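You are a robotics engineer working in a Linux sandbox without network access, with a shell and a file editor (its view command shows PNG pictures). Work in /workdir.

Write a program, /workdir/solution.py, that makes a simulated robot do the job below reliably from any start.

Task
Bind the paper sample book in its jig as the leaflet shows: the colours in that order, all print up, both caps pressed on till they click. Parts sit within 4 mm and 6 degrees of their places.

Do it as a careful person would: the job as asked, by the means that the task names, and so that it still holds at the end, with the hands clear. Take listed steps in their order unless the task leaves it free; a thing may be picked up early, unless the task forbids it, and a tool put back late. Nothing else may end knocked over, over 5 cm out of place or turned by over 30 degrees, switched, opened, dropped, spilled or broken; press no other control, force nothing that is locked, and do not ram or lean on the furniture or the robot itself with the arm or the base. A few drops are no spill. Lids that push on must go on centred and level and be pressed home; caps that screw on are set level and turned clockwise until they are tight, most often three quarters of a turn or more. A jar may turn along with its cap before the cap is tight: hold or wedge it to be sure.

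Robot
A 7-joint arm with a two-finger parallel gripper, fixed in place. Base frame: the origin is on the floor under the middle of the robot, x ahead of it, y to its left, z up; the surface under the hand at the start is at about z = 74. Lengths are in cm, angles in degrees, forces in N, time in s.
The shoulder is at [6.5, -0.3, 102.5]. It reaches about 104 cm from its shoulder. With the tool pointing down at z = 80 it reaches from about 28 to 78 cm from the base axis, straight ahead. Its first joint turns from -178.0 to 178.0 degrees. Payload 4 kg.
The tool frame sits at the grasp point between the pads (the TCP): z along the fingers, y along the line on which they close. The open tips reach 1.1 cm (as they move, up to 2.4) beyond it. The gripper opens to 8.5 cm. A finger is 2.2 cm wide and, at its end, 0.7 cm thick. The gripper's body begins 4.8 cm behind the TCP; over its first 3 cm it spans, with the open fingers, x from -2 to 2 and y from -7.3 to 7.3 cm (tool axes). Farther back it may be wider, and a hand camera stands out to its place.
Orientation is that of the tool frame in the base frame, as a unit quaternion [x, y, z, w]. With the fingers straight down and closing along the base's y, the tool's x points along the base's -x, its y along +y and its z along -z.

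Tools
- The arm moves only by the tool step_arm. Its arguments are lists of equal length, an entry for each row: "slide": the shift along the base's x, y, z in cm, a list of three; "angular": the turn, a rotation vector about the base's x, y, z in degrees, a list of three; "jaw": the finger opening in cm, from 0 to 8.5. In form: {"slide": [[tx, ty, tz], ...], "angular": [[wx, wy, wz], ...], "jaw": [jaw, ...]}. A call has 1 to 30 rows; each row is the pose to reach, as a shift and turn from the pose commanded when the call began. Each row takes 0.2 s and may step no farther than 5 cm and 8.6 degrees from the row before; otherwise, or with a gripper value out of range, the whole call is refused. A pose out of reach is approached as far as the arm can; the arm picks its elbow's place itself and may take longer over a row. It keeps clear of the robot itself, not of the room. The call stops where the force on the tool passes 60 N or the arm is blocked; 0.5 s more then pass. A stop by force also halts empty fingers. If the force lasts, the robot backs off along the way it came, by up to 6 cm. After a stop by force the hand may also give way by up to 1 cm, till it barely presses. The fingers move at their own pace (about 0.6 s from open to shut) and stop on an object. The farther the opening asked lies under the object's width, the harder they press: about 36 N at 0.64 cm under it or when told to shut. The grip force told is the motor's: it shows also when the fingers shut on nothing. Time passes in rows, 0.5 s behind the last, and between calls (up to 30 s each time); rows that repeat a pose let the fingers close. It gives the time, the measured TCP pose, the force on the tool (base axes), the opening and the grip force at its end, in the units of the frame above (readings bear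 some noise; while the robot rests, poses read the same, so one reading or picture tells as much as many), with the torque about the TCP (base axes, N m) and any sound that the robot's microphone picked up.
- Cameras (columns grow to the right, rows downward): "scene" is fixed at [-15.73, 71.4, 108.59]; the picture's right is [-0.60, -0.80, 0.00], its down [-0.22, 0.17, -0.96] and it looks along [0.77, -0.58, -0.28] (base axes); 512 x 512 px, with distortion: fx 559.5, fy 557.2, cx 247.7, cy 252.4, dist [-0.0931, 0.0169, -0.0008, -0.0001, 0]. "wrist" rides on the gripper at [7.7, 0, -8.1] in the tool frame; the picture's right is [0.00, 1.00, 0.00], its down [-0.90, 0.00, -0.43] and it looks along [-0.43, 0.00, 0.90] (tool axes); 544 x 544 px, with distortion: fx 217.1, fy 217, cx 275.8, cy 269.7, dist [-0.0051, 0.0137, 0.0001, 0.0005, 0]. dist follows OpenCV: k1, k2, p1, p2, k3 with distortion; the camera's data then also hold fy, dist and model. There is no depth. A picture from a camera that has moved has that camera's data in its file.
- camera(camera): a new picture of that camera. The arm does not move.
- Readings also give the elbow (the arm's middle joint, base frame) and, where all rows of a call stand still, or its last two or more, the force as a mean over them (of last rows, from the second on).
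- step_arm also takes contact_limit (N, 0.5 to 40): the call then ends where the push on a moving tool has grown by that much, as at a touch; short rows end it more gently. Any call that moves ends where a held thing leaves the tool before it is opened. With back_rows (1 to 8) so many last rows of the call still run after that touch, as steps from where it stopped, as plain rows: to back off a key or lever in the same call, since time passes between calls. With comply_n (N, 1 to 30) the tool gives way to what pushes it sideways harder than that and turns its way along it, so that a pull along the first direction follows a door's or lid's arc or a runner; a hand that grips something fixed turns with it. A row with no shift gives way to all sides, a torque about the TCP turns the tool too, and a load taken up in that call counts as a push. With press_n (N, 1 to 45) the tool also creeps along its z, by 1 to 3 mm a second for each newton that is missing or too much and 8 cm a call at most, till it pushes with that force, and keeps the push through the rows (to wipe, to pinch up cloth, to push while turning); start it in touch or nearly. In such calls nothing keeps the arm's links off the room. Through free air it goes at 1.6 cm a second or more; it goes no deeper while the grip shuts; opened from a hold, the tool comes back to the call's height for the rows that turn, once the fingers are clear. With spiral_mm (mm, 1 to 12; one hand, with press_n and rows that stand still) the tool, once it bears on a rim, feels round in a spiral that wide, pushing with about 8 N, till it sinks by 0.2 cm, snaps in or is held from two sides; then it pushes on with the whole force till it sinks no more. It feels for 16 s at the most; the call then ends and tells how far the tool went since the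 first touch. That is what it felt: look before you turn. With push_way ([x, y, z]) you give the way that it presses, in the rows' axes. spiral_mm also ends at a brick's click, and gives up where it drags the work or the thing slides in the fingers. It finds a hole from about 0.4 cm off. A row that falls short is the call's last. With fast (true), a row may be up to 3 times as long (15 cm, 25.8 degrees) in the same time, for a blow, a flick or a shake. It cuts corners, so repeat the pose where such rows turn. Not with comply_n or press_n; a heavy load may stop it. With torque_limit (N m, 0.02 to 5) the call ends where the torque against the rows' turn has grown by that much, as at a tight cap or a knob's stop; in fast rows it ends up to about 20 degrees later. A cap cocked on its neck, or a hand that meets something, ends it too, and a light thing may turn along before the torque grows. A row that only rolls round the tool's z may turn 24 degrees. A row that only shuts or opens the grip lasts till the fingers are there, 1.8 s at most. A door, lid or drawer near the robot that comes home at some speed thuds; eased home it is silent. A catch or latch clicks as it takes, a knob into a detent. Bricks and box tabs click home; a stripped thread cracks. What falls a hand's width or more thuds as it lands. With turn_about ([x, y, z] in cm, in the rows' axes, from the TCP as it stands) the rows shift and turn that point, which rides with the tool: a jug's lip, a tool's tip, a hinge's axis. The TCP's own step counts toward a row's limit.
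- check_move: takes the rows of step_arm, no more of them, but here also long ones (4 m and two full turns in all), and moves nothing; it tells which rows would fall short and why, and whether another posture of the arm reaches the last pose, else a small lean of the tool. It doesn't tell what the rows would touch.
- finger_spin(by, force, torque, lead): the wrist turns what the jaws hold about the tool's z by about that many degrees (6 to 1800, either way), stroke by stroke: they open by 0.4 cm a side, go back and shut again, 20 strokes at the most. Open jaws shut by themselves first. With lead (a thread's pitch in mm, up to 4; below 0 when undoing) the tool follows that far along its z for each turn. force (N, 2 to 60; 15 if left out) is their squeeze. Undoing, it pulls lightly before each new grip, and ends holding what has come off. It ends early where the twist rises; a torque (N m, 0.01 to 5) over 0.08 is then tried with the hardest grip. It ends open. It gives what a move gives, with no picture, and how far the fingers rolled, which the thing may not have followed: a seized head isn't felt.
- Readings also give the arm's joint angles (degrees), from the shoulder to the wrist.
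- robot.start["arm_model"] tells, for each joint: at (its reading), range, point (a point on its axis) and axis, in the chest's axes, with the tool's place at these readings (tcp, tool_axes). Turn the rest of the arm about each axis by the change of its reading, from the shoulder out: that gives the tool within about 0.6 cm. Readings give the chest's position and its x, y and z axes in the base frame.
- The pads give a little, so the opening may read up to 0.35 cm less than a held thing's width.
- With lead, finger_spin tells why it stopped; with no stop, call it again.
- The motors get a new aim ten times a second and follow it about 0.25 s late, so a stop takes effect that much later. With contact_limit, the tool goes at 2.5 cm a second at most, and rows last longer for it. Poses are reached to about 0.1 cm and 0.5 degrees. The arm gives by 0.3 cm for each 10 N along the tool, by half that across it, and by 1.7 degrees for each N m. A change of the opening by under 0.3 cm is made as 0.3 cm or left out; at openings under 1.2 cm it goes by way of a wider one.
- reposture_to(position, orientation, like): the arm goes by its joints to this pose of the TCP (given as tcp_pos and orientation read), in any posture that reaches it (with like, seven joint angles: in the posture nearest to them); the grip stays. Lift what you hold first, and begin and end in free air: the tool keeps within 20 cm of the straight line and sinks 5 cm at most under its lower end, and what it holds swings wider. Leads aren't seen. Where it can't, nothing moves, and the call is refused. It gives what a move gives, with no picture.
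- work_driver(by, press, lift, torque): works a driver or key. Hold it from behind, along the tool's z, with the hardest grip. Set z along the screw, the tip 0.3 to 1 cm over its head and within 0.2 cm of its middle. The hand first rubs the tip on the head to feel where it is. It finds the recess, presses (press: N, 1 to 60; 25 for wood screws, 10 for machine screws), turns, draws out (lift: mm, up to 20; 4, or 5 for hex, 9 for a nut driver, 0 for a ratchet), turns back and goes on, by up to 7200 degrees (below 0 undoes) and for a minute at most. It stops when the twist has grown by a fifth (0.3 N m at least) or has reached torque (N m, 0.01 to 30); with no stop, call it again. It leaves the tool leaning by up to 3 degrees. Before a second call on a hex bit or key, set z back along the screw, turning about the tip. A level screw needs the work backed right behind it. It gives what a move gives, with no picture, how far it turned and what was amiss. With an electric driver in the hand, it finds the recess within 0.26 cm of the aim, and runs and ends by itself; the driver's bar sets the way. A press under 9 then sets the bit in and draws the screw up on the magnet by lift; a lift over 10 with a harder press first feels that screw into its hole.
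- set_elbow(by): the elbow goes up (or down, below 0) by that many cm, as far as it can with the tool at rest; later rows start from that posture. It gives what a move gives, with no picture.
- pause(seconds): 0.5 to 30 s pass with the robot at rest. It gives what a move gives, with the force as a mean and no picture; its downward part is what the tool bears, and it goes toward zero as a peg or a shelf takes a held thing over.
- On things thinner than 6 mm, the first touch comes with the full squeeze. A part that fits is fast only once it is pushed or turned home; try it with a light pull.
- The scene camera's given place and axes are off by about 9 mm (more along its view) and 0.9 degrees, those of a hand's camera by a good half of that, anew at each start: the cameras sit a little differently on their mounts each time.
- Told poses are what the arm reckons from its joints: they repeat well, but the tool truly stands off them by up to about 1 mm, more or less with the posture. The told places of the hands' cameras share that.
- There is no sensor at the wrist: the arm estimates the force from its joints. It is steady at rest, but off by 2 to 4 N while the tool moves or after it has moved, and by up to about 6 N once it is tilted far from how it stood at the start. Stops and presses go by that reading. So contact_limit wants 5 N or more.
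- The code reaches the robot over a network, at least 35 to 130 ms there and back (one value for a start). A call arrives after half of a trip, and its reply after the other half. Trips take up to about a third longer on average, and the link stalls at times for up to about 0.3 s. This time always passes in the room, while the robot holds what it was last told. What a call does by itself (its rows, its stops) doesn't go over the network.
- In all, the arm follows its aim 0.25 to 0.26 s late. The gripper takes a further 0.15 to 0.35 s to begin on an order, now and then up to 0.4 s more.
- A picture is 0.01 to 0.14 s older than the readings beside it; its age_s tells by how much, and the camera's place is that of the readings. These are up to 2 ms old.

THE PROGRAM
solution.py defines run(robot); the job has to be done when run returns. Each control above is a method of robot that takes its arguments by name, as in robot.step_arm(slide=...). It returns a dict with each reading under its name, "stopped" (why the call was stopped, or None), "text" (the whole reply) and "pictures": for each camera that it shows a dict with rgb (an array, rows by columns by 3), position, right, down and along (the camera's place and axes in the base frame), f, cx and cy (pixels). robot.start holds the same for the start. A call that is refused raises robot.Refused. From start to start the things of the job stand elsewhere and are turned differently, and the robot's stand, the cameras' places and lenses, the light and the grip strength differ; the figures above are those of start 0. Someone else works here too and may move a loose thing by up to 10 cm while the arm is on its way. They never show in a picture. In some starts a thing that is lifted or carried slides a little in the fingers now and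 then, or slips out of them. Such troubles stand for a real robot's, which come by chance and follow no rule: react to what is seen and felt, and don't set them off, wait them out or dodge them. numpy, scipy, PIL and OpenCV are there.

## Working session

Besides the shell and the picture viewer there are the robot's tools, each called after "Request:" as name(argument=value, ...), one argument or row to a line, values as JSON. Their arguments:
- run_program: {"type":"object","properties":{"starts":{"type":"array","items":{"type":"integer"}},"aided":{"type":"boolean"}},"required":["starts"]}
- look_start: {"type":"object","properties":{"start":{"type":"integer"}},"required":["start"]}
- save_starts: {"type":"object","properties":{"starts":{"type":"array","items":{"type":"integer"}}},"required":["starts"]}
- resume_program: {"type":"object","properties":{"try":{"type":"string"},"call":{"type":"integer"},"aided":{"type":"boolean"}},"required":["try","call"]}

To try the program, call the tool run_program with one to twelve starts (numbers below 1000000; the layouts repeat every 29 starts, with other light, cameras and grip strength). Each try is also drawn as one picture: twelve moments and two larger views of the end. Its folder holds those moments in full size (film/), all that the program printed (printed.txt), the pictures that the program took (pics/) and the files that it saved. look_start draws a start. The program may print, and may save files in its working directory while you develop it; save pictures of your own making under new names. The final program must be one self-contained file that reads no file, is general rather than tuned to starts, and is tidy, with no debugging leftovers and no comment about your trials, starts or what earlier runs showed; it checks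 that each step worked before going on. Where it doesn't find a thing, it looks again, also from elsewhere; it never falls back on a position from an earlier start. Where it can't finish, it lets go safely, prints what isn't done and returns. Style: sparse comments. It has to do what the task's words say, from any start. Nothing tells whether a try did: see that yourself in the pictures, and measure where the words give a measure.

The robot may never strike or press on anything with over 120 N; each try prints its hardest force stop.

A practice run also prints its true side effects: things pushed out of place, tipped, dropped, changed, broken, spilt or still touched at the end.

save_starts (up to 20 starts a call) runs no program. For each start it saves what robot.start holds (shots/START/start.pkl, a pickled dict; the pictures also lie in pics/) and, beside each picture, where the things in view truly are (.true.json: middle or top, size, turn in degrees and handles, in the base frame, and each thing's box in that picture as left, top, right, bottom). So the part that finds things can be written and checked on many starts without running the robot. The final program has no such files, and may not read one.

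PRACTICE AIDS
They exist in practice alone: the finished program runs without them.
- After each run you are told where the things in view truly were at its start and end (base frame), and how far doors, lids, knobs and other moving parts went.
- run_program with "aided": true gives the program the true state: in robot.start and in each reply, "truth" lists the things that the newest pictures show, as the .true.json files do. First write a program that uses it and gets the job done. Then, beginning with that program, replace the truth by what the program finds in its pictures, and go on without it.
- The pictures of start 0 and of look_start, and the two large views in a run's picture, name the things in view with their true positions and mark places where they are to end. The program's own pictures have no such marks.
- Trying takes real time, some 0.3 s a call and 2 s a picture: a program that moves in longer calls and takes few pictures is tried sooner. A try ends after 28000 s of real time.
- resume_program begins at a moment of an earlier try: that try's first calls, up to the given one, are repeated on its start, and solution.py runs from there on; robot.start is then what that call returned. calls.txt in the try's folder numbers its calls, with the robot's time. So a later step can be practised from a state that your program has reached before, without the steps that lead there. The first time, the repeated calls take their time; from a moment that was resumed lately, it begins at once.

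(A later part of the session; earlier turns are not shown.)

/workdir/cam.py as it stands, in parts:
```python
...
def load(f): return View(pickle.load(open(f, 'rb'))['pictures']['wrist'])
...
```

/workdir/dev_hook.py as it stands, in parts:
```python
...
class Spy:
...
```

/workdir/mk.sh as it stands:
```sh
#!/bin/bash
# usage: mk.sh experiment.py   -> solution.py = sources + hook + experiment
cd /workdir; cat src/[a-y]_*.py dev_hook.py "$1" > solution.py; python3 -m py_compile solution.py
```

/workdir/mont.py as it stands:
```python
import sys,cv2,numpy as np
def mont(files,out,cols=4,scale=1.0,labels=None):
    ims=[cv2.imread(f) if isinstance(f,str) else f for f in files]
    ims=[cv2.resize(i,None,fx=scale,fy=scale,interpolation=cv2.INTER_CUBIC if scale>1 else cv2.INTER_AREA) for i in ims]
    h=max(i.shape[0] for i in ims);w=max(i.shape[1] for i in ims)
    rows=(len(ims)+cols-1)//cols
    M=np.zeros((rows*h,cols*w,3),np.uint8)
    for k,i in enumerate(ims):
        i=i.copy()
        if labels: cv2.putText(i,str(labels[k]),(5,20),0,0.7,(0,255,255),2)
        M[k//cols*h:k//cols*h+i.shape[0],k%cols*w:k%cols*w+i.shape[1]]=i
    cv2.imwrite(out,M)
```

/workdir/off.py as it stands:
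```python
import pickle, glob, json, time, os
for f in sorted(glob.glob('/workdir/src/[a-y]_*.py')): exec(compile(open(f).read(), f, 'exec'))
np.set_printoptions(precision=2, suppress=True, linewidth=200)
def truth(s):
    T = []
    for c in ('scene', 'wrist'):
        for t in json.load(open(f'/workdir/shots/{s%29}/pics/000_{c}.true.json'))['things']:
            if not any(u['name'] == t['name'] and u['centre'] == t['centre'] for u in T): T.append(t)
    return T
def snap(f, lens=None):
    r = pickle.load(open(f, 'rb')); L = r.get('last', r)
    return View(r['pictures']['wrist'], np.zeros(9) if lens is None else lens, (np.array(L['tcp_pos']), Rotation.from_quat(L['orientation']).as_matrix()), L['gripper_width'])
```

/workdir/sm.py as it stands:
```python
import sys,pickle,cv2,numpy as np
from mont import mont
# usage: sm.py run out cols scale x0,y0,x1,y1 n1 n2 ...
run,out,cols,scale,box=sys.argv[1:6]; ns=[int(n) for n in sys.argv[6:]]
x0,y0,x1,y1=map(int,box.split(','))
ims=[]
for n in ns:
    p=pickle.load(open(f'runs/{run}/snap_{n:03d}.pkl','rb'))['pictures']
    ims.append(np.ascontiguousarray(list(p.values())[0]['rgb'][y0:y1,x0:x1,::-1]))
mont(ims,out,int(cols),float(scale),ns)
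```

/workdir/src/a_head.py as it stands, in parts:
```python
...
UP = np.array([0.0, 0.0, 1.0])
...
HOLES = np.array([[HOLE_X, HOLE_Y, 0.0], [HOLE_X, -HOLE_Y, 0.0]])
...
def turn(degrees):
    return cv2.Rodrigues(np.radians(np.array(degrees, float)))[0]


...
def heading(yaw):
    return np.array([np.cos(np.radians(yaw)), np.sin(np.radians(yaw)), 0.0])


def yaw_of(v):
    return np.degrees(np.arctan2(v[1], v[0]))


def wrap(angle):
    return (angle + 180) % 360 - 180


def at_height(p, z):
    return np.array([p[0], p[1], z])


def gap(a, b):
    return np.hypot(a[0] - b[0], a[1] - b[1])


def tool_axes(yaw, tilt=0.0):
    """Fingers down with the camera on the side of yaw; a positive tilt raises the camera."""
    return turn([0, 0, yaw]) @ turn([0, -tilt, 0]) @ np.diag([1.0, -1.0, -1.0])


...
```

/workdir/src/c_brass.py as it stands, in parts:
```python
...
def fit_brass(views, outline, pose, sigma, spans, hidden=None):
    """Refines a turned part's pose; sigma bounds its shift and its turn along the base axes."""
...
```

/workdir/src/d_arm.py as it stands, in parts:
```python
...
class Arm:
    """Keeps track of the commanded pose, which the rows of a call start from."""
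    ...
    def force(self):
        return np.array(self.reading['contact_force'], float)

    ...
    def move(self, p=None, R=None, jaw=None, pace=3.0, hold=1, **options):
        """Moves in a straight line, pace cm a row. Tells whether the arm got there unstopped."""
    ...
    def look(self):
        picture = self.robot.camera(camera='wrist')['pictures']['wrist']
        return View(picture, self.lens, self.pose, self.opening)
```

Request:
resume_program(
  try="008_start3",
  call=120,
  aided=true,
)

```text
start 3: the program crashed; ended at 251 s after 34 calls; force stops 0; side effects: none; picture: runs/009_start3/film.png
truly, at the start (base frame, cm): binding jig middle [58.2, 32.5, 76.3], turned 40.0 degrees; grey punched board middle [37.5, 32.6, 76.0], turned -45.0 degrees; purple sample pad middle [81.7, 1.8, 76.2], turned -45.0 degrees; blue sample pad middle [39.7, 57.3, 76.2], turned -45.0 degrees; green sample pad middle [77.1, 19.9, 76.2], turned -45.0 degrees; yellow sample pad middle [26.2, 43.9, 76.2], turned -45.0 degrees; orange sample pad middle [70.4, 13.2, 76.2], turned -45.0 degrees; red sample pad middle [44.3, 39.3, 76.2], turned -45.0 degrees; pink sample pad middle [88.5, 8.6, 76.2], turned -45.0 degrees; white sample pad middle [33.0, 50.6, 76.2], turned -45.0 degrees; black title board middle [51.0, 46.0, 76.0], turned -45.0 degrees; brass binding post middle [62.3, 7.1, 79.0], turned -45.0 degrees; brass binding post middle [66.5, 2.9, 79.0], turned -45.0 degrees; brass post cap middle [74.7, 29.8, 75.8], turned 155.0 degrees; brass post cap middle [54.1, 14.8, 75.8], turned -93.0 degrees; sample book board middle [57.3, 26.2, 74.9], turned -45.0 degrees
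truly, at the end (base frame, cm): binding jig middle [58.2, 32.5, 76.3], turned 40.0 degrees; grey punched board middle [54.2, 34.4, 78.1], turned 78.0 degrees; purple sample pad middle [81.7, 1.8, 76.2], turned -45.0 degrees; blue sample pad middle [39.7, 57.3, 76.2], turned -45.0 degrees; green sample pad middle [77.1, 19.9, 76.2], turned -45.0 degrees; yellow sample pad middle [26.2, 43.9, 76.2], turned -45.0 degrees; orange sample pad middle [70.4, 13.1, 76.2], turned -45.0 degrees; red sample pad middle [58.2, 32.6, 78.5], turned 40.0 degrees; pink sample pad middle [88.5, 8.6, 76.2], turned -45.0 degrees; white sample pad middle [58.1, 32.5, 79.2], turned 40.0 degrees; black title board middle [50.4, 47.6, 76.7], turned -44.0 degrees; brass binding post middle [62.8, 18.0, 75.8], turned -109.0 degrees; brass binding post middle [53.5, 26.6, 77.9], turned 2.0 degrees; brass post cap middle [74.7, 29.8, 75.8], turned 155.0 degrees; brass post cap middle [47.9, 19.5, 75.8], turned -93.0 degrees; sample book board middle [57.3, 26.2, 74.9], turned -45.0 degrees
w: [32.1, 13.79, 132.41]
joints allow a turn about the tool's z of: [220.0, -200.0]
chest position: [-0.01, -0.02, 102.48]
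chest axes: [[1.0, 0.0, 0.0], [0.0, 1.0, 0.0], [0.0, 0.0, 1.0]]
[16] step  233.1 [55.03, 27.57, 84.85] yaw 40.1 tilt -0.1 F [-0.3, -0.7, 0.1] M [0.21, 0.05, 0.09] w 0.0 27.4  
[17] step  234.2 [55.01, 27.58, 84.75] yaw 40.1 tilt -0.1 F [-0.4, 0.6, 0.8] M [-0.04, 0.1, 0.05] w 0.0 26.8  
[18] step  235.4 [55.02, 27.56, 84.63] yaw 40.1 tilt -0.1 F [-0.9, 0.4, 0.7] M [0.03, -0.11, 0.05] w 0.0 27.8  
[19] step  236.5 [55.02, 27.57, 84.52] yaw 40.1 tilt -0.1 F [-1.0, 0.2, 1.1] M [0.08, -0.11, 0.04] w 0.0 27.3  
[20] step  237.7 [55.03, 27.56, 84.42] yaw 40.1 tilt -0.1 F [-1.1, -0.1, 0.2] M [0.09, -0.1, 0.11] w 0.0 27.5  
[21] step  238.8 [55.05, 27.56, 84.23] yaw 40.1 tilt -0.1 F [0.2, -1.0, 0.9] M [0.16, 0.03, 0.03] w 0.0 27.9  
[22] step  240.0 [55.03, 27.57, 84.13] yaw 40.1 tilt -0.1 F [0.0, -0.6, 1.3] M [0.1, 0.09, 0.08] w 0.0 28.2  
[23] step  241.2 [55.04, 27.57, 84.05] yaw 40.1 tilt -0.1 F [-1.0, 0.1, 0.9] M [-0.08, -0.1, 0.02] w 0.0 27.5  
[24] step  242.3 [55.04, 27.58, 83.93] yaw 40.1 tilt -0.1 F [-0.3, 0.5, 0.7] M [-0.19, 0.01, 0.02] w 0.0 27.5  
[25] step  243.5 [55.03, 27.58, 83.82] yaw 40.1 tilt -0.1 F [-1.2, -0.2, 1.6] M [-0.04, -0.06, 0.21] w 0.0 27.7  
[26] step  244.6 [55.03, 27.55, 83.62] yaw 40.1 tilt -0.1 F [0.1, 0.1, -0.6] M [0.04, 0.13, 0.06] w 0.0 27.4  
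[27] step  245.8 [55.02, 27.56, 83.54] yaw 40.1 tilt -0.1 F [-1.1, 0.3, 0.1] M [-0.03, -0.14, 0.17] w 0.0 27.2  
[28] step  246.9 [55.05, 27.58, 83.42] yaw 40.1 tilt -0.1 F [-1.5, -0.6, 1.1] M [0.06, -0.25, 0.13] w 0.0 27.4  
[29] step  248.1 [55.04, 27.57, 83.32] yaw 40.1 tilt -0.1 F [-0.5, -0.8, -0.1] M [0.11, -0.19, 0.02] w 0.0 27.1  
[30] snap 8
[31] step  249.9 [55.04, 27.58, 83.33] yaw 40.1 tilt -0.1 F [-0.4, -0.8, -0.2] M [0.1, -0.19, 0.02] w 2.99 0.1  
[32] snap 9
[33] step  251.4 [55.02, 27.58, 92.03] yaw 40.1 tilt -0.0 F [-1.0, -0.8, -0.1] M [0.1, -0.18, 0.1] w 2.99 0.1  
[34] snap 10
Traceback (most recent call last):
  File "solution.py", line 595, in run
    a.jump(at_height(c, 88), R)
    ~~~~~~^^^^^^^^^^^^^^^^^^^^^
  File "solution.py", line 550, in jump
    raise Trouble('a pose is out of reach')
<run_path>.Trouble: a pose is out of reach
```

```bash
cd /workdir && cut -c1-190 runs/009_start3/printed.txt | head -18; tail -3 runs/008_start3/calls.txt | cut -c1-300; sed -n 118,124p runs/009_start3/calls.txt | cut -c1-400; python3 sm.py 009_start3 v/a.png 3 0.6 0,0,544,544 1 2 4 5 6 10
```

```text
[1] repo  216.8 [54.06, 14.87, 87.99] yaw 40.1 tilt -0.1 F [-0.5, -0.4, 0.5] M [0.06, -0.03, 0.09] w 7.06 0.0  
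[2] step  218.2 [54.04, 14.83, 80.97] yaw 40.1 tilt -0.3 F [-1.1, -0.1, 0.3] M [0.01, -0.25, 0.09] w 3.24 0.1  
[3] snap 1
[54.1 14.8 75.8] 0.0001074189231509254
[4] step  219.8 [54.09, 14.81, 77.88] yaw 40.1 tilt -0.1 F [-1.0, -0.9, 1.9] M [-0.06, -0.05, 0.05] w 3.24 0.1  
[5] snap 2
[6] step  221.9 [54.09, 14.81, 77.89] yaw 40.1 tilt -0.1 F [-1.1, -0.9, 1.8] M [-0.06, -0.07, 0.06] w 0.0 27.5  
[7] snap 3
[8] step  224.3 [54.11, 14.79, 89.04] yaw 40.1 tilt -0.0 F [-0.4, -0.8, -0.6] M [0.03, -0.12, -0.04] w 0.0 27.1  
[9] snap 4
[10] repo  225.9 [55.09, 27.6, 89.92] yaw 40.1 tilt -0.1 F [-0.2, -0.4, -0.8] M [0.08, -0.09, -0.02] w 0.0 27.3  
[11] snap 5
[12] step  227.4 [55.07, 27.53, 87.61] yaw 40.1 tilt -0.1 F [0.0, -0.3, 0.7] M [0.23, -0.02, 0.11] w 0.0 28.2  
[13] snap 6
[14] step {'contact_limit': 6} 231.8 [55.04, 27.56, 84.95] yaw 40.1 tilt -0.1 F [-0.4, -0.1, -0.5] M [0.04, 0.09, 0.12] w 0.0 27.7  
[15] snap 7
t: 231.8
tcp_pos: [55.04, 27.56, 84.95]
120 211.7 s step_arm
121 211.7 s camera
122 211.8 s camera
118 205.1 s step_arm
119 205.2 s camera
120 206.8 s step_arm
121 216.8 s reposture_to
122 218.2 s step_arm
123 218.2 s camera
124 219.8 s step_arm
```

View /workdir/v/a.png

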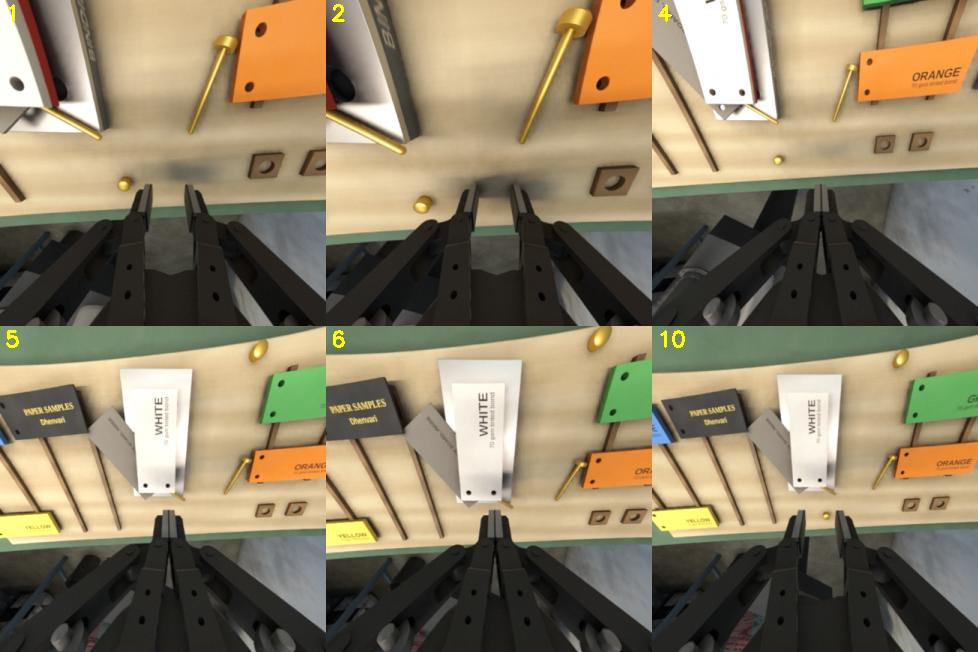

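```bash
cd /workdir && ls runs/009_start3 runs/009_start3/film; python3 - <<'EOF'
import glob,cv2
from mont import mont
fs=sorted(glob.glob('runs/009_start3/film/*'))
print([ (f,cv2.imread(f).shape) for f in fs[:2]])
mont(fs[:6],'v/a.png',3,0.55,[f.split('/')[-1] for f in fs[:6]])
EOF
```

```text
runs/009_start3:
calls.txt
film
film.png
pics
printed.txt
snap_001.pkl
snap_002.pkl
snap_003.pkl
snap_004.pkl
snap_005.pkl
snap_006.pkl
snap_007.pkl
snap_008.pkl
snap_009.pkl
snap_010.pkl
solution.py

runs/009_start3/film:
00_63s.png
01_74s.png
02_80s.png
03_94s.png
04_114s.png
05_130s.png
06_152s.png
07_161s.png
08_196s.png
09_218s.png
10_232s.png
11_251s.png
[('runs/009_start3/film/00_63s.png', (400, 640, 3)), ('runs/009_start3/film/01_74s.png', (400, 640, 3))]
```

View /workdir/v/a.png

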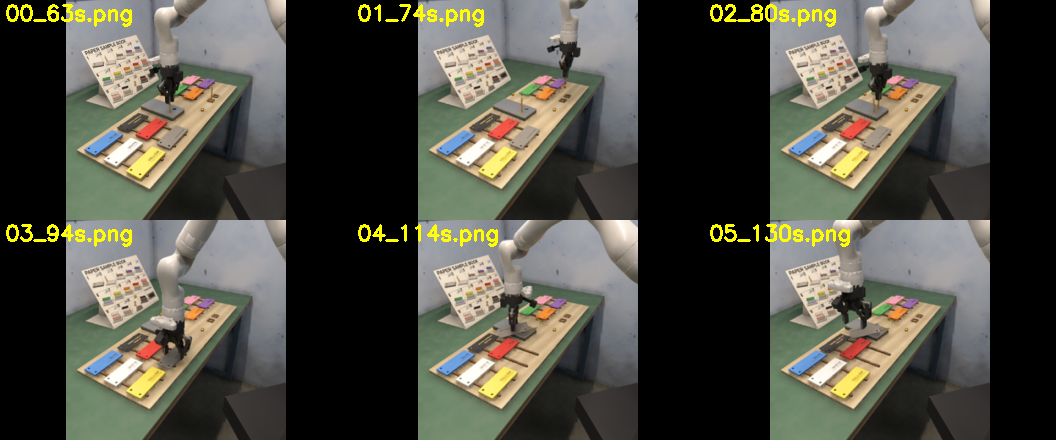

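```bash
cd /workdir && python3 - <<'EOF'
import glob,cv2
from mont import mont
fs=sorted(glob.glob('runs/009_start3/film/*'))[4:10]
mont([cv2.imread(f)[100:300,170:400] for f in fs],'v/a.png',3,1.5,[f.split('/')[-1] for f in fs])
EOF
diff <(cut -d' ' -f1,2,4 runs/008_start3/calls.txt) <(cut -d' ' -f1,2,4 runs/009_start3/calls.txt) | head -30
```

```text
66,122c66,154
< 66 109.7 reposture_to
< 67 109.8 camera
< 68 111.2 step_arm
< 69 111.2 camera
< 70 113.8 step_arm
< 71 113.9 camera
< 72 117.0 step_arm
< 73 117.1 camera
< 74 118.7 step_arm
< 75 118.7 camera
< 76 120.5 step_arm
< 77 120.6 camera
< 78 133.9 reposture_to
< 79 135.4 step_arm
< 80 135.4 camera
< 81 136.8 step_arm
< 82 138.2 step_arm
< 83 138.2 camera
< 84 140.4 step_arm
< 85 140.5 camera
< 86 142.7 step_arm
< 87 142.7 camera
< 88 156.1 reposture_to
< 89 156.1 camera
< 90 157.5 step_arm
< 91 157.6 camera
< 92 160.2 step_arm
< 93 160.2 camera
< 94 163.4 step_arm
```

View /workdir/v/a.png

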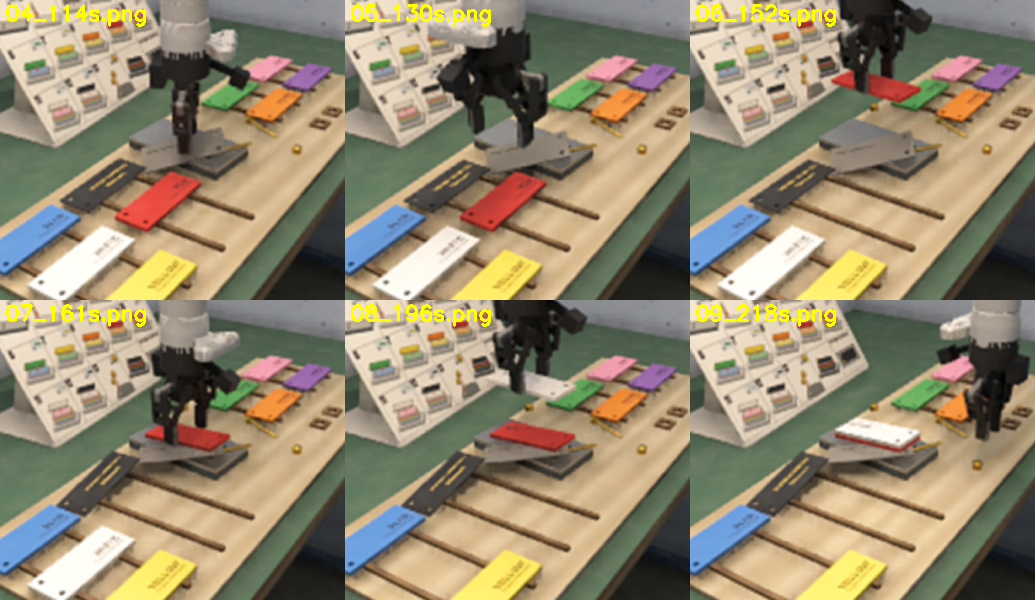

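```bash
cd /workdir && paste <(sed -n 55,80p runs/008_start3/calls.txt) <(sed -n 55,80p runs/009_start3/calls.txt); python3 - <<'EOF'
import pickle,numpy as np
for n in (6,7):
    L=pickle.load(open(f'runs/008_start3/snap_{n:03d}.pkl','rb'))['last']; print(L['joint angles'],L['text'])
print(pickle.load(open('shots/3/start.pkl','rb'))['arm_model'])
EOF
```

```text
55 82.8 s camera	55 82.8 s camera
56 87.2 s reposture_to	56 87.2 s reposture_to
57 89.0 s step_arm	57 89.0 s step_arm
58 89.1 s camera	58 89.1 s camera
59 90.5 s step_arm	59 90.5 s step_arm
60 91.8 s step_arm	60 91.8 s step_arm
61 91.9 s camera	61 91.9 s camera
62 94.0 s step_arm	62 94.0 s step_arm
63 94.1 s camera	63 94.1 s camera
64 96.3 s step_arm	64 96.3 s step_arm
65 96.3 s camera	65 96.3 s camera
66 109.7 s reposture_to	66 107.2 s reposture_to
67 109.8 s camera	67 107.3 s camera
68 111.2 s step_arm	68 108.6 s step_arm
69 111.2 s camera	69 108.7 s camera
70 113.8 s step_arm	70 111.3 s step_arm
71 113.9 s camera	71 111.3 s camera
72 117.0 s step_arm	72 114.5 s step_arm
73 117.1 s camera	73 114.6 s camera
74 118.7 s step_arm	74 116.3 s step_arm
75 118.7 s camera	75 116.4 s camera
76 120.5 s step_arm	76 118.2 s step_arm
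77 120.6 s camera	77 118.2 s camera
78 133.9 s reposture_to	78 130.2 s reposture_to
79 135.4 s step_arm	79 131.1 s step_arm
80 135.4 s camera	80 131.2 s camera
[45.6, 29.9, 0.0, 99.6, 0.1, 50.4, 89.0] t: 96.3
tcp_pos: [37.59, 32.48, 88.04]
orientation: [0.385, 0.923, 0.002, 0.001]
contact_force: [-0.5, 0.1, -1.1]
moment: [-0.04, -0.18, -0.02]
gripper_width: 5.62
grip_force: 20.5
joint angles: [45.6, 29.9, 0.0, 99.6, 0.1, 50.4, 89.0]
elbow: [21.0, 14.58, 139.0]
joints allow a turn about the tool's z of: [320.0, -140.0]
chest position: [-0.01, -0.02, 102.48]
chest axes: [[1.0, 0.0, 0.0], [0.0, 1.0, 0.0], [0.0, 0.0, 1.0]]
[41.4, 49.4, 22.2, 60.3, -17.6, 73.3, -160.8] t: 109.7
tcp_pos: [58.1, 32.46, 89.48]
orientation: [-0.347, 0.938, 0.002, -0.001]
contact_force: [0.3, -1.2, -0.2]
moment: [0.15, 0.0, -0.02]
gripper_width: 5.62
grip_force: 20.5
joint angles: [41.4, 49.4, 22.2, 60.3, -17.6, 73.3, -160.8]
elbow: [30.53, 20.8, 129.7]
chest position: [-0.01, -0.02, 102.48]
chest axes: [[1.0, 0.0, 0.0], [0.0, 1.0, 0.0], [0.0, 0.0, 1.0]]
{'at': [52.42, 15.28, -0.93, 83.77, 0.28, 80.86, 126.62], 'range': [[-175.0, 175.0], [-126.0, 126.0], [-175.0, 175.0], [2.0, 145.0], [-175.0, 175.0], [-117.0, 117.0], [-175.0, 175.0]], 'point': [[6.0, 0.0, -12.84], [6.43, -0.33, 0.0], [10.31, 3.68, 20.29], [13.18, 8.45, 40.59], [24.95, 25.35, 37.32], [31.18, 33.75, 35.65], [31.19, 33.78, 18.91]], 'axis': [[0.0, 0.0, 1.0], [-0.7925, 0.6098, 0.0], [-0.1607, -0.2088, -0.9647], [-0.802, 0.5974, 0.0043], [-0.5894, -0.7924, 0.1572], [-0.8024, 0.5968, -0.0005], [-0.0014, -0.0011, 1.0]], 'slides': [False, False, False, False, False, False, False], 'tcp': [31.21, 33.8, 4.7], 'tool_axes': [[-1.0, 0.0004, -0.0014], [0.0004, 1.0, 0.0011], [0.0014, 0.0011, -1.0]]}
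```

```bash
cd /workdir && cat > exp/e3.py <<'EOF'

LENS3 = np.array([-0.238,-0.635,-0.272,-0.25,-0.51,-0.59,-.59,-.25,-.32])
def run(robot):
    robot = Spy(robot)
    a = Arm(robot); a.lens = LENS3
    jig = (np.array([58.19, 32.44, 77.4]), turn([0, 0, -139.69]))
    socks = jig[0] + HOLES @ jig[1].T
    def caps():
        L = robot.camera(camera='wrist')
        c = [np.array(t['centre']) for t in L['truth'] if 'cap' in t['name']]
        print(c); return c
    for i, c in enumerate(([54.1, 14.8, 75.8],)):
        R = tool_axes(40)
        a.move(at_height(a.p, 100), R)
        a.move(at_height(c, 100)); caps()
        for z in (96, 92, 88, 85, 82):
            a.move(at_height(c, z), jaw=3.2); c = min(caps(), key=lambda k: gap(k, c))
        cap = np.array(c), np.eye(3)
        a.move(at_height(c, 81), jaw=3.2); v = a.look()
        cap, share = fit_brass([v], cap_outline, cap, (.4, .4, 1e-3, 1e-2, 1e-2, 1e-2), (5, 3, 1.5)); print(cap[0], share)
        a.move(at_height(cap[0], 75.45 + 2.46), pace=1); a.look()
        a.move(jaw=0, hold=4); a.look()
        if not a.move(at_height(a.p, 90), pace=1.5): print('LOST'); return
        a.look()
        a.move(at_height(socks[1], 90), R); a.look()
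        a.move(at_height(socks[1], 87.6), pace=1); a.look()
        a.move(at_height(socks[1], 85), pace=0.15, contact_limit=6); a.look()
        for k in range(14):
            a.move(a.p - 0.12 * UP, hold=2)
            if a.force[2] > 45: break
        print(a.reading['text'])
        a.look()
        a.move(jaw=3.0, hold=3); a.look()
        a.move(at_height(a.p, 92)); a.look()
    robot.camera(camera='scene')
EOF
./mk.sh exp/e3.py
```

```text
(no output)
```

Request:
resume_program(
  try="007_start3",
  call=43,
  aided=true,
)

```text
start 3: the program ran to its end; ended at 108 s after 47 calls; force stops 0; side effects: none; picture: runs/010_start3/film.png
truly, at the start (base frame, cm): binding jig middle [58.2, 32.5, 76.3], turned 40.0 degrees; grey punched board middle [37.5, 32.6, 76.0], turned -45.0 degrees; purple sample pad middle [81.7, 1.8, 76.2], turned -45.0 degrees; blue sample pad middle [39.7, 57.3, 76.2], turned -45.0 degrees; green sample pad middle [77.1, 19.9, 76.2], turned -45.0 degrees; yellow sample pad middle [26.2, 43.9, 76.2], turned -45.0 degrees; orange sample pad middle [70.4, 13.2, 76.2], turned -45.0 degrees; red sample pad middle [44.3, 39.3, 76.2], turned -45.0 degrees; pink sample pad middle [88.5, 8.6, 76.2], turned -45.0 degrees; white sample pad middle [33.0, 50.6, 76.2], turned -45.0 degrees; black title board middle [51.0, 46.0, 76.0], turned -45.0 degrees; brass binding post middle [62.3, 7.1, 79.0], turned -45.0 degrees; brass binding post middle [66.5, 2.9, 79.0], turned -45.0 degrees; brass post cap middle [74.7, 29.8, 75.8], turned 155.0 degrees; brass post cap middle [54.1, 14.8, 75.8], turned -93.0 degrees; sample book board middle [57.3, 26.2, 74.9], turned -45.0 degrees
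truly, at the end (base frame, cm): binding jig middle [58.2, 32.5, 76.3], turned 40.0 degrees; grey punched board middle [37.5, 32.6, 76.0], turned -45.0 degrees; purple sample pad middle [81.7, 1.8, 76.2], turned -45.0 degrees; blue sample pad middle [39.7, 57.3, 76.2], turned -45.0 degrees; green sample pad middle [77.1, 19.9, 76.2], turned -45.0 degrees; yellow sample pad middle [26.2, 43.9, 76.2], turned -45.0 degrees; orange sample pad middle [70.4, 13.2, 76.2], turned -45.0 degrees; red sample pad middle [44.3, 39.3, 76.2], turned -45.0 degrees; pink sample pad middle [88.5, 8.6, 76.2], turned -45.0 degrees; white sample pad middle [33.0, 50.6, 76.2], turned -45.0 degrees; black title board middle [51.0, 46.0, 76.0], turned -45.0 degrees; brass binding post middle [62.3, 7.1, 79.0], turned -46.0 degrees; brass binding post middle [52.8, 30.2, 80.6], turned -51.0 degrees; brass post cap middle [74.7, 29.8, 75.8], turned 155.0 degrees; brass post cap middle [52.8, 30.2, 84.3], turned -90.0 degrees; sample book board middle [57.3, 26.2, 74.9], turned -45.0 degrees
w 39.7 tilt 0.4 F [-1.0, 0.1, 1.7] M [0.01, -0.14, 0.0] w 1.58 36.8 stopped in row 8: the force on the tool changed by as much as was asked; the commanded pos 
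[27] snap 13
[28] step  88.4 [52.87, 30.13, 87.15] yaw 39.7 tilt 0.4 F [0.6, 0.1, 3.1] M [0.04, 0.05, 0.01] w 1.58 37.4  
[29] step  89.6 [52.89, 30.15, 87.14] yaw 39.7 tilt 0.5 F [0.4, -0.4, 4.4] M [0.05, 0.02, -0.01] w 1.58 36.5  
[30] step  90.8 [52.96, 30.11, 87.14] yaw 39.6 tilt 0.7 F [-1.0, -0.5, 7.3] M [0.0, -0.07, -0.08] w 1.58 36.9  
[31] step  91.9 [52.95, 30.22, 87.15] yaw 39.6 tilt 0.6 F [-0.7, -0.8, 8.3] M [-0.05, 0.01, -0.05] w 1.58 36.9  
[32] step  93.1 [53.03, 30.18, 87.14] yaw 39.6 tilt 0.7 F [-0.4, 0.3, 8.9] M [-0.14, 0.07, 0.02] w 1.58 36.5  
[33] step  94.2 [53.04, 30.2, 87.14] yaw 39.8 tilt 0.8 F [-1.2, 0.0, 10.4] M [-0.12, -0.03, 0.05] w 1.58 36.7  
[34] step  95.4 [53.07, 30.23, 87.01] yaw 39.8 tilt 0.8 F [-1.3, -0.2, 10.7] M [-0.14, -0.06, 0.07] w 1.58 37.1  
[35] step  96.5 [52.91, 30.16, 86.38] yaw 39.7 tilt 0.5 F [-0.5, -1.0, 5.1] M [0.22, -0.14, 0.13] w 1.58 37.0  
[36] step  97.7 [52.96, 30.21, 86.37] yaw 39.7 tilt 0.6 F [-0.1, -1.0, 6.7] M [0.2, -0.12, 0.11] w 1.58 36.6  
[37] step  98.8 [52.94, 30.2, 86.35] yaw 39.7 tilt 0.7 F [-1.2, -1.3, 6.9] M [0.33, -0.17, 0.13] w 1.58 37.0  
[38] step  100.0 [52.99, 30.15, 86.26] yaw 39.7 tilt 0.7 F [-0.9, 0.0, 8.2] M [0.14, -0.23, 0.08] w 1.58 36.4  
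[39] step  101.2 [52.95, 30.15, 86.25] yaw 39.7 tilt 0.7 F [-0.8, -0.6, 8.4] M [0.12, -0.2, 0.14] w 1.58 36.9  
[40] step  102.3 [52.95, 30.18, 86.18] yaw 39.7 tilt 0.8 F [-1.0, -1.7, 11.7] M [0.33, -0.19, 0.14] w 1.58 36.7  
[41] step  103.5 [52.95, 30.21, 86.18] yaw 39.7 tilt 0.9 F [-1.0, -1.8, 12.8] M [0.34, -0.2, 0.14] w 1.58 36.3  
t: 103.5
tcp_pos: [52.95, 30.21, 86.18]
orientation: [0.941, 0.34, 0.007, -0.003]
contact_force: [-1.0, -1.8, 12.8]
mean force: [-1.04, -1.8, 12.65]
moment: [0.34, -0.2, 0.14]
gripper_width: 1.58
grip_force: 36.3
joint angles: [32.1, 42.7, -0.9, 78.5, 0.6, 57.9, 6.7]
elbow: [30.5, 14.7, 133.4]
joints allow a turn about the tool's z of: [220.0, -210.0]
chest position: [-0.03, -0.03, 102.48]
chest axes: [[1.0, 0.0, 0.0002], [0.0, 1.0, 0.0001], [-0.0002, -0.0001, 1.0]]
[42] snap 14
[43] step  106.2 [52.91, 30.18, 86.19] yaw 39.7 tilt 0.8 F [-0.8, -0.6, 0.2] M [0.16, -0.04, 0.02] w 2.99 0.0  ['heard: snap']
[44] snap 15
[45] step  107.6 [52.9, 30.12, 92.01] yaw 39.7 tilt 0.0 F [-0.5, -0.5, 0.5] M [0.14, 0.03, 0.05] w 2.99 0.0  
[46] snap 16
[47] snap 17
```

```bash
cd /workdir && cut -c1-170 runs/010_start3/printed.txt | grep -v snap | head -24; python3 sm.py 010_start3 v/a.png 5 2 220,270,330,390 7 8 9 10 11 12 13 14 15 16
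```

```text
[1] step  65.9 [52.87, 30.2, 100.05] yaw 39.6 tilt 0.3 F [-0.1, -0.7, 0.0] M [0.08, -0.05, -0.07] w 8.53 0.0  
[2] step  67.8 [54.15, 14.78, 99.97] yaw 39.6 tilt 0.3 F [-1.4, 0.2, -0.4] M [-0.01, -0.21, 0.06] w 8.53 0.1  
[array([74.7, 29.8, 75.8]), array([54.1, 14.8, 75.8])]
[4] step  69.6 [54.09, 14.75, 95.96] yaw 39.8 tilt 0.4 F [-0.1, -1.0, 0.2] M [0.23, 0.06, 0.1] w 3.24 0.2  
[array([74.7, 29.8, 75.8]), array([54.1, 14.8, 75.8])]
[6] step  70.8 [54.11, 14.76, 91.91] yaw 39.7 tilt 0.4 F [-0.5, -0.9, 0.4] M [0.13, -0.05, 0.18] w 3.24 0.1  
[array([74.7, 29.8, 75.8]), array([54.1, 14.8, 75.8])]
[8] step  72.0 [54.15, 14.76, 87.96] yaw 39.7 tilt 0.4 F [-0.7, -0.1, 0.7] M [0.11, -0.09, 0.04] w 3.24 0.1  
[array([74.7, 29.8, 75.8]), array([54.1, 14.8, 75.8])]
[10] step  73.0 [54.13, 14.83, 84.99] yaw 39.7 tilt 0.4 F [-1.3, -0.9, 0.3] M [0.21, -0.31, 0.18] w 3.24 0.1  
[array([74.7, 29.8, 75.8]), array([54.1, 14.8, 75.8])]
[12] step  74.0 [54.08, 14.77, 81.95] yaw 39.7 tilt 0.4 F [0.5, 0.0, -0.1] M [0.04, 0.03, 0.08] w 3.24 0.1  
[array([74.7, 29.8, 75.8]), array([54.1, 14.8, 75.8])]
[14] step  75.1 [54.16, 14.78, 81.02] yaw 39.7 tilt 0.4 F [-0.2, -0.8, 0.7] M [0.21, -0.01, 0.11] w 3.24 0.1  
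[54.01 14.68 75.8 ] 0.5813953488372093
[16] step  76.7 [54.06, 14.64, 77.88] yaw 39.7 tilt 0.4 F [-1.6, -1.0, 1.3] M [0.24, 0.01, 0.2] w 3.24 0.0  
[18] step  78.9 [54.07, 14.64, 77.91] yaw 39.7 tilt 0.4 F [-1.5, -1.0, 1.6] M [0.22, 0.0, 0.19] w 1.58 36.9  
[20] step  81.6 [54.04, 14.65, 89.98] yaw 39.7 tilt 0.4 F [0.1, -0.4, -1.0] M [0.09, -0.03, -0.02] w 1.58 36.3  
[22] step  83.6 [52.91, 30.16, 89.98] yaw 39.7 tilt 0.4 F [0.1, 0.0, -0.4] M [0.07, -0.04, -0.04] w 1.58 36.7  
[24] step  85.1 [52.88, 30.1, 87.56] yaw 39.7 tilt 0.4 F [-0.6, -1.1, 0.9] M [0.15, -0.13, 0.18] w 1.58 37.1  
[26] step {'contact_limit': 6} 87.2 [52.94, 30.11, 87.16] yaw 39.7 tilt 0.4 F [-1.0, 0.1, 1.7] M [0.01, -0.14, 0.0] w 1.58 36.8 stopped in row 8: the force on the tool ch
[28] step  88.4 [52.87, 30.13, 87.15] yaw 39.7 tilt 0.4 F [0.6, 0.1, 3.1] M [0.04, 0.05, 0.01] w 1.58 37.4  
[29] step  89.6 [52.89, 30.15, 87.14] yaw 39.7 tilt 0.5 F [0.4, -0.4, 4.4] M [0.05, 0.02, -0.01] w 1.58 36.5  
[30] step  90.8 [52.96, 30.11, 87.14] yaw 39.6 tilt 0.7 F [-1.0, -0.5, 7.3] M [0.0, -0.07, -0.08] w 1.58 36.9  
```

View /workdir/v/a.png

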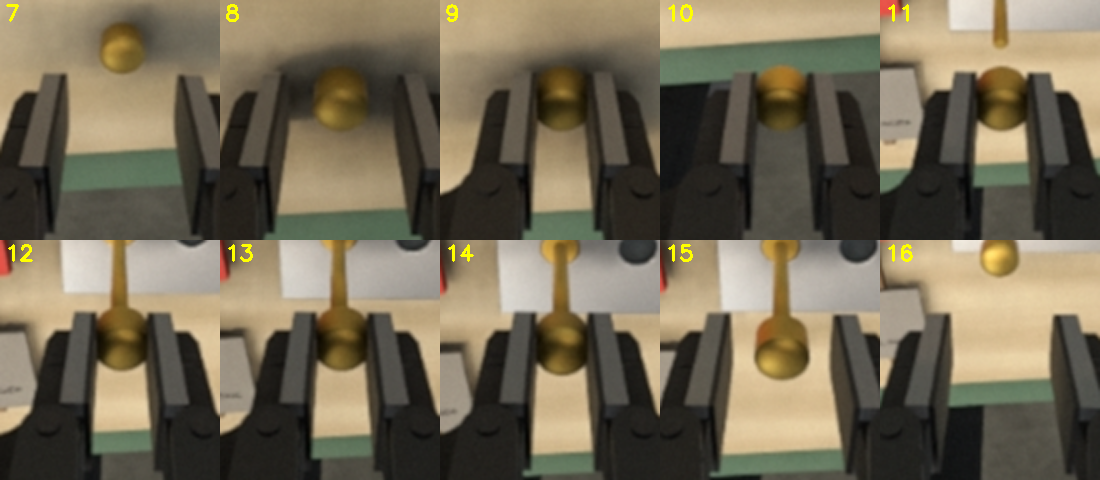

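```bash
cd /workdir && python3 - <<'EOF'
exec(open('off.py').read())
u=np.array([1,-1])/2**.5; v=np.array([1,1])/2**.5
for s in range(29):
    T=truth(s); D={t['name']:t for t in T}
    c=np.array(D['sample book board']['centre'][:2]) if 'sample book board' in D else np.array(D['red sample pad']['centre'][:2])+18.5*u
    uv=lambda p:(round(float((p[:2]-c)@u),1),round(float((p[:2]-c)@v),1))
    rad=lambda p:round(float(np.hypot(p[0]-6,p[1])),1)
    j=D.get('binding jig'); out=f"{s:2d} tray {c}"
    if j:
        p=np.array(j['centre']); h=p-5.55*heading(j['yaw']); out+=f" jig uv{uv(p)} r{rad(p)} sock r{rad(h)} roll {wrap(j['yaw']+180-yaw_of(p-[6,0,0])):.0f}"
    for t in T:
        if 'cap' in t['name']: p=np.array(t['centre']); out+=f" | cap {uv(p)} r{rad(p)} z{p[2]} t{t['tilt']}"
    print(out)
EOF
```

```text
 0 tray [57.38 19.12] jig uv(-1.0, -4.5) r50.4 sock r53.0 roll 65 | cap (40.8, -17.1) r71.5 z74.6 t0 | cap (20.3, -6.7) r61.0 z75.8 t0
 1 tray [60.9 15.6] jig uv(2.8, 7.5) r65.0 sock r70.0 roll 26 | cap (35.4, -11.6) r73.8 z75.8 t0 | cap (25.6, -5.4) r69.5 z75.8 t0
 2 tray [60.9 22.7] jig uv(-3.8, 9.6) r67.2 sock r72.5 roll 17 | cap (14.5, -15.6) r54.1 z75.8 t0
 3 tray [57.3 26.2] jig uv(-3.8, 5.1) r61.5 sock r56.0 roll -172 | cap (9.8, 14.8) r74.9 z75.8 t0 | cap (5.8, -10.3) r50.3 z75.8 t0
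 4 tray [57.3 26.2] jig uv(0.6, 7.6) r65.1 sock r62.6 roll -119 | cap (4.3, -10.7) r49.3 z75.8 t0 | cap (24.6, -15.7) r57.6 z75.8 t0
 5 tray [50.3 33.3] jig uv(1.6, 9.2) r64.7 sock r70.2 roll -8 | cap (33.4, -17.5) r55.6 z74.8 t86 | cap (-4.6, -18.0) r37.0 z74.6 t180
 6 tray [60.9 29.8] jig uv(-1.0, -0.6) r61.6 sock r56.4 roll 162 | cap (45.6, -12.0) r79.5 z74.8 t88 | cap (37.8, -18.3) r69.4 z74.6 t180
 7 tray [60.9 22.7] jig uv(-1.5, 0.8) r59.6 sock r65.0 roll -11 | cap (27.4, -5.1) r70.7 z75.8 t0 | cap (10.6, -9.1) r56.7 z75.8 t0
 8 tray [50.28 33.32] jig uv(5.3, -8.9) r47.8 sock r53.1 roll 18 | cap (23.1, 17.5) r78.7 z74.8 t90 | cap (25.4, -15.9) r51.2 z75.8 t0
 9 tray [57.3 26.2] jig uv(5.9, 10.0) r68.9 sock r74.2 roll 19 | cap (1.5, -13.9) r45.2 z75.8 t0 | cap (2.6, -9.0) r50.1 z75.8 t0
10 tray [50.28 33.32] jig uv(1.4, -7.3) r48.5 sock r43.5 roll 154 | cap (15.8, -15.2) r46.1 z75.8 t0 | cap (39.8, -14.1) r62.6 z75.8 t0
11 tray [46.78 29.82] jig uv(-0.0, -9.3) r41.4 sock r44.7 roll 56 | cap (39.6, -14.0) r59.5 z75.8 t0 | cap (45.6, -6.0) r69.1 z74.8 t90
12 tray [57.3 26.2] jig uv(2.8, 12.0) r69.9 sock r74.8 roll 29 | cap (9.0, -0.2) r60.8 z75.8 t0 | cap (23.2, -15.8) r56.5 z75.8 t0
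13 tray [53.8 15.6] jig uv(0.0, 0.3) r50.5 sock r46.8 roll -135 | cap (27.4, -14.6) r58.6 z75.8 t0 | cap (27.6, -10.3) r61.1 z75.8 t0
14 tray [57.38 26.22] jig uv(1.2, 12.6) r70.1 sock r67.2 roll -123 | cap (34.7, 15.2) r87.6 z75.8 t0 | cap (18.5, -5.7) r61.1 z75.8 t0
15 tray [60.9 22.7] jig uv(4.7, -13.9) r49.3 sock r52.8 roll -54 | cap (40.7, -16.9) r73.9 z74.6 t0 | cap (5.1, -0.8) r60.8 z75.8 t0
16 tray [50.3 26.2] jig uv(1.3, -9.7) r42.6 sock r37.7 roll -153 | cap (27.4, -18.7) r50.8 z74.6 t180 | cap (43.0, -11.3) r67.8 z74.6 t0
17 tray [64.4 19.2] jig uv(5.4, -8.1) r57.3 sock r52.7 roll -148 | cap (35.0, -5.3) r79.9 z75.8 t0 | cap (13.2, -6.0) r63.7 z75.8 t0
18 tray [60.88 15.62] jig uv(-1.7, 11.3) r66.5 sock r61.1 roll -168 | cap (28.5, -15.0) r66.1 z75.8 t0 | cap (27.3, -7.8) r69.3 z75.8 t0
19 tray [46.7 22.7] jig uv(0.6, -6.8) r40.3 sock r38.5 roll 112 | cap (13.1, -13.8) r40.4 z75.8 t0 | cap (40.4, -11.5) r62.8 z75.8 t0
20 tray [50.28 26.22] jig uv(-3.3, -2.2) r48.6 sock r43.8 roll -151 | cap (26.8, -15.8) r52.2 z75.8 t0 | cap (16.2, -14.1) r46.1 z75.8 t0
21 tray [57.3 26.2] jig uv(3.5, -8.9) r50.6 sock r46.3 roll -142 | cap (15.4, -5.8) r59.2 z75.8 t0 | cap (39.2, -10.7) r72.0 z75.8 t0
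22 tray [60.9 22.7] jig uv(-2.8, -3.3) r55.3 sock r60.8 roll 6 | cap (39.3, -6.1) r79.0 z75.8 t0 | cap (9.0, -9.3) r55.6 z75.8 t0
23 tray [50.3 19.2] jig uv(2.9, -2.5) r47.2 sock r52.0 roll 31 | cap (19.8, -13.0) r49.3 z75.8 t0 | cap (36.9, -15.1) r62.2 z75.8 t0
24 tray [53.8 22.7] jig uv(-2.8, -5.8) r46.5 sock r51.0 roll 39 | cap (11.0, -6.6) r51.9 z75.8 t0 | cap (19.9, -5.2) r58.4 z75.8 t0
25 tray [53.8 22.7] jig uv(2.7, 8.9) r62.2 sock r56.7 roll -177 | cap (22.9, -14.8) r53.6 z75.8 t0 | cap (9.3, -3.6) r53.6 z75.8 t0
26 tray [53.8 15.6] jig uv(-2.4, -4.5) r45.2 sock r40.7 roll -146 | cap (22.9, -14.7) r54.7 z75.8 t0 | cap (30.5, 15.4) r80.4 z75.8 t0
27 tray [53.78 22.72] jig uv(1.4, -2.2) r51.3 sock r56.5 roll 24 | cap (18.1, -13.2) r51.3 z75.8 t0 | cap (39.7, -16.9) r66.2 z74.6 t0
28 tray [53.8 15.6] jig uv(1.0, -6.5) r45.1 sock r42.8 roll 118 | cap (13.8, -16.6) r46.2 z74.8 t86 | cap (28.6, 15.4) r79.2 z75.8 t0
```

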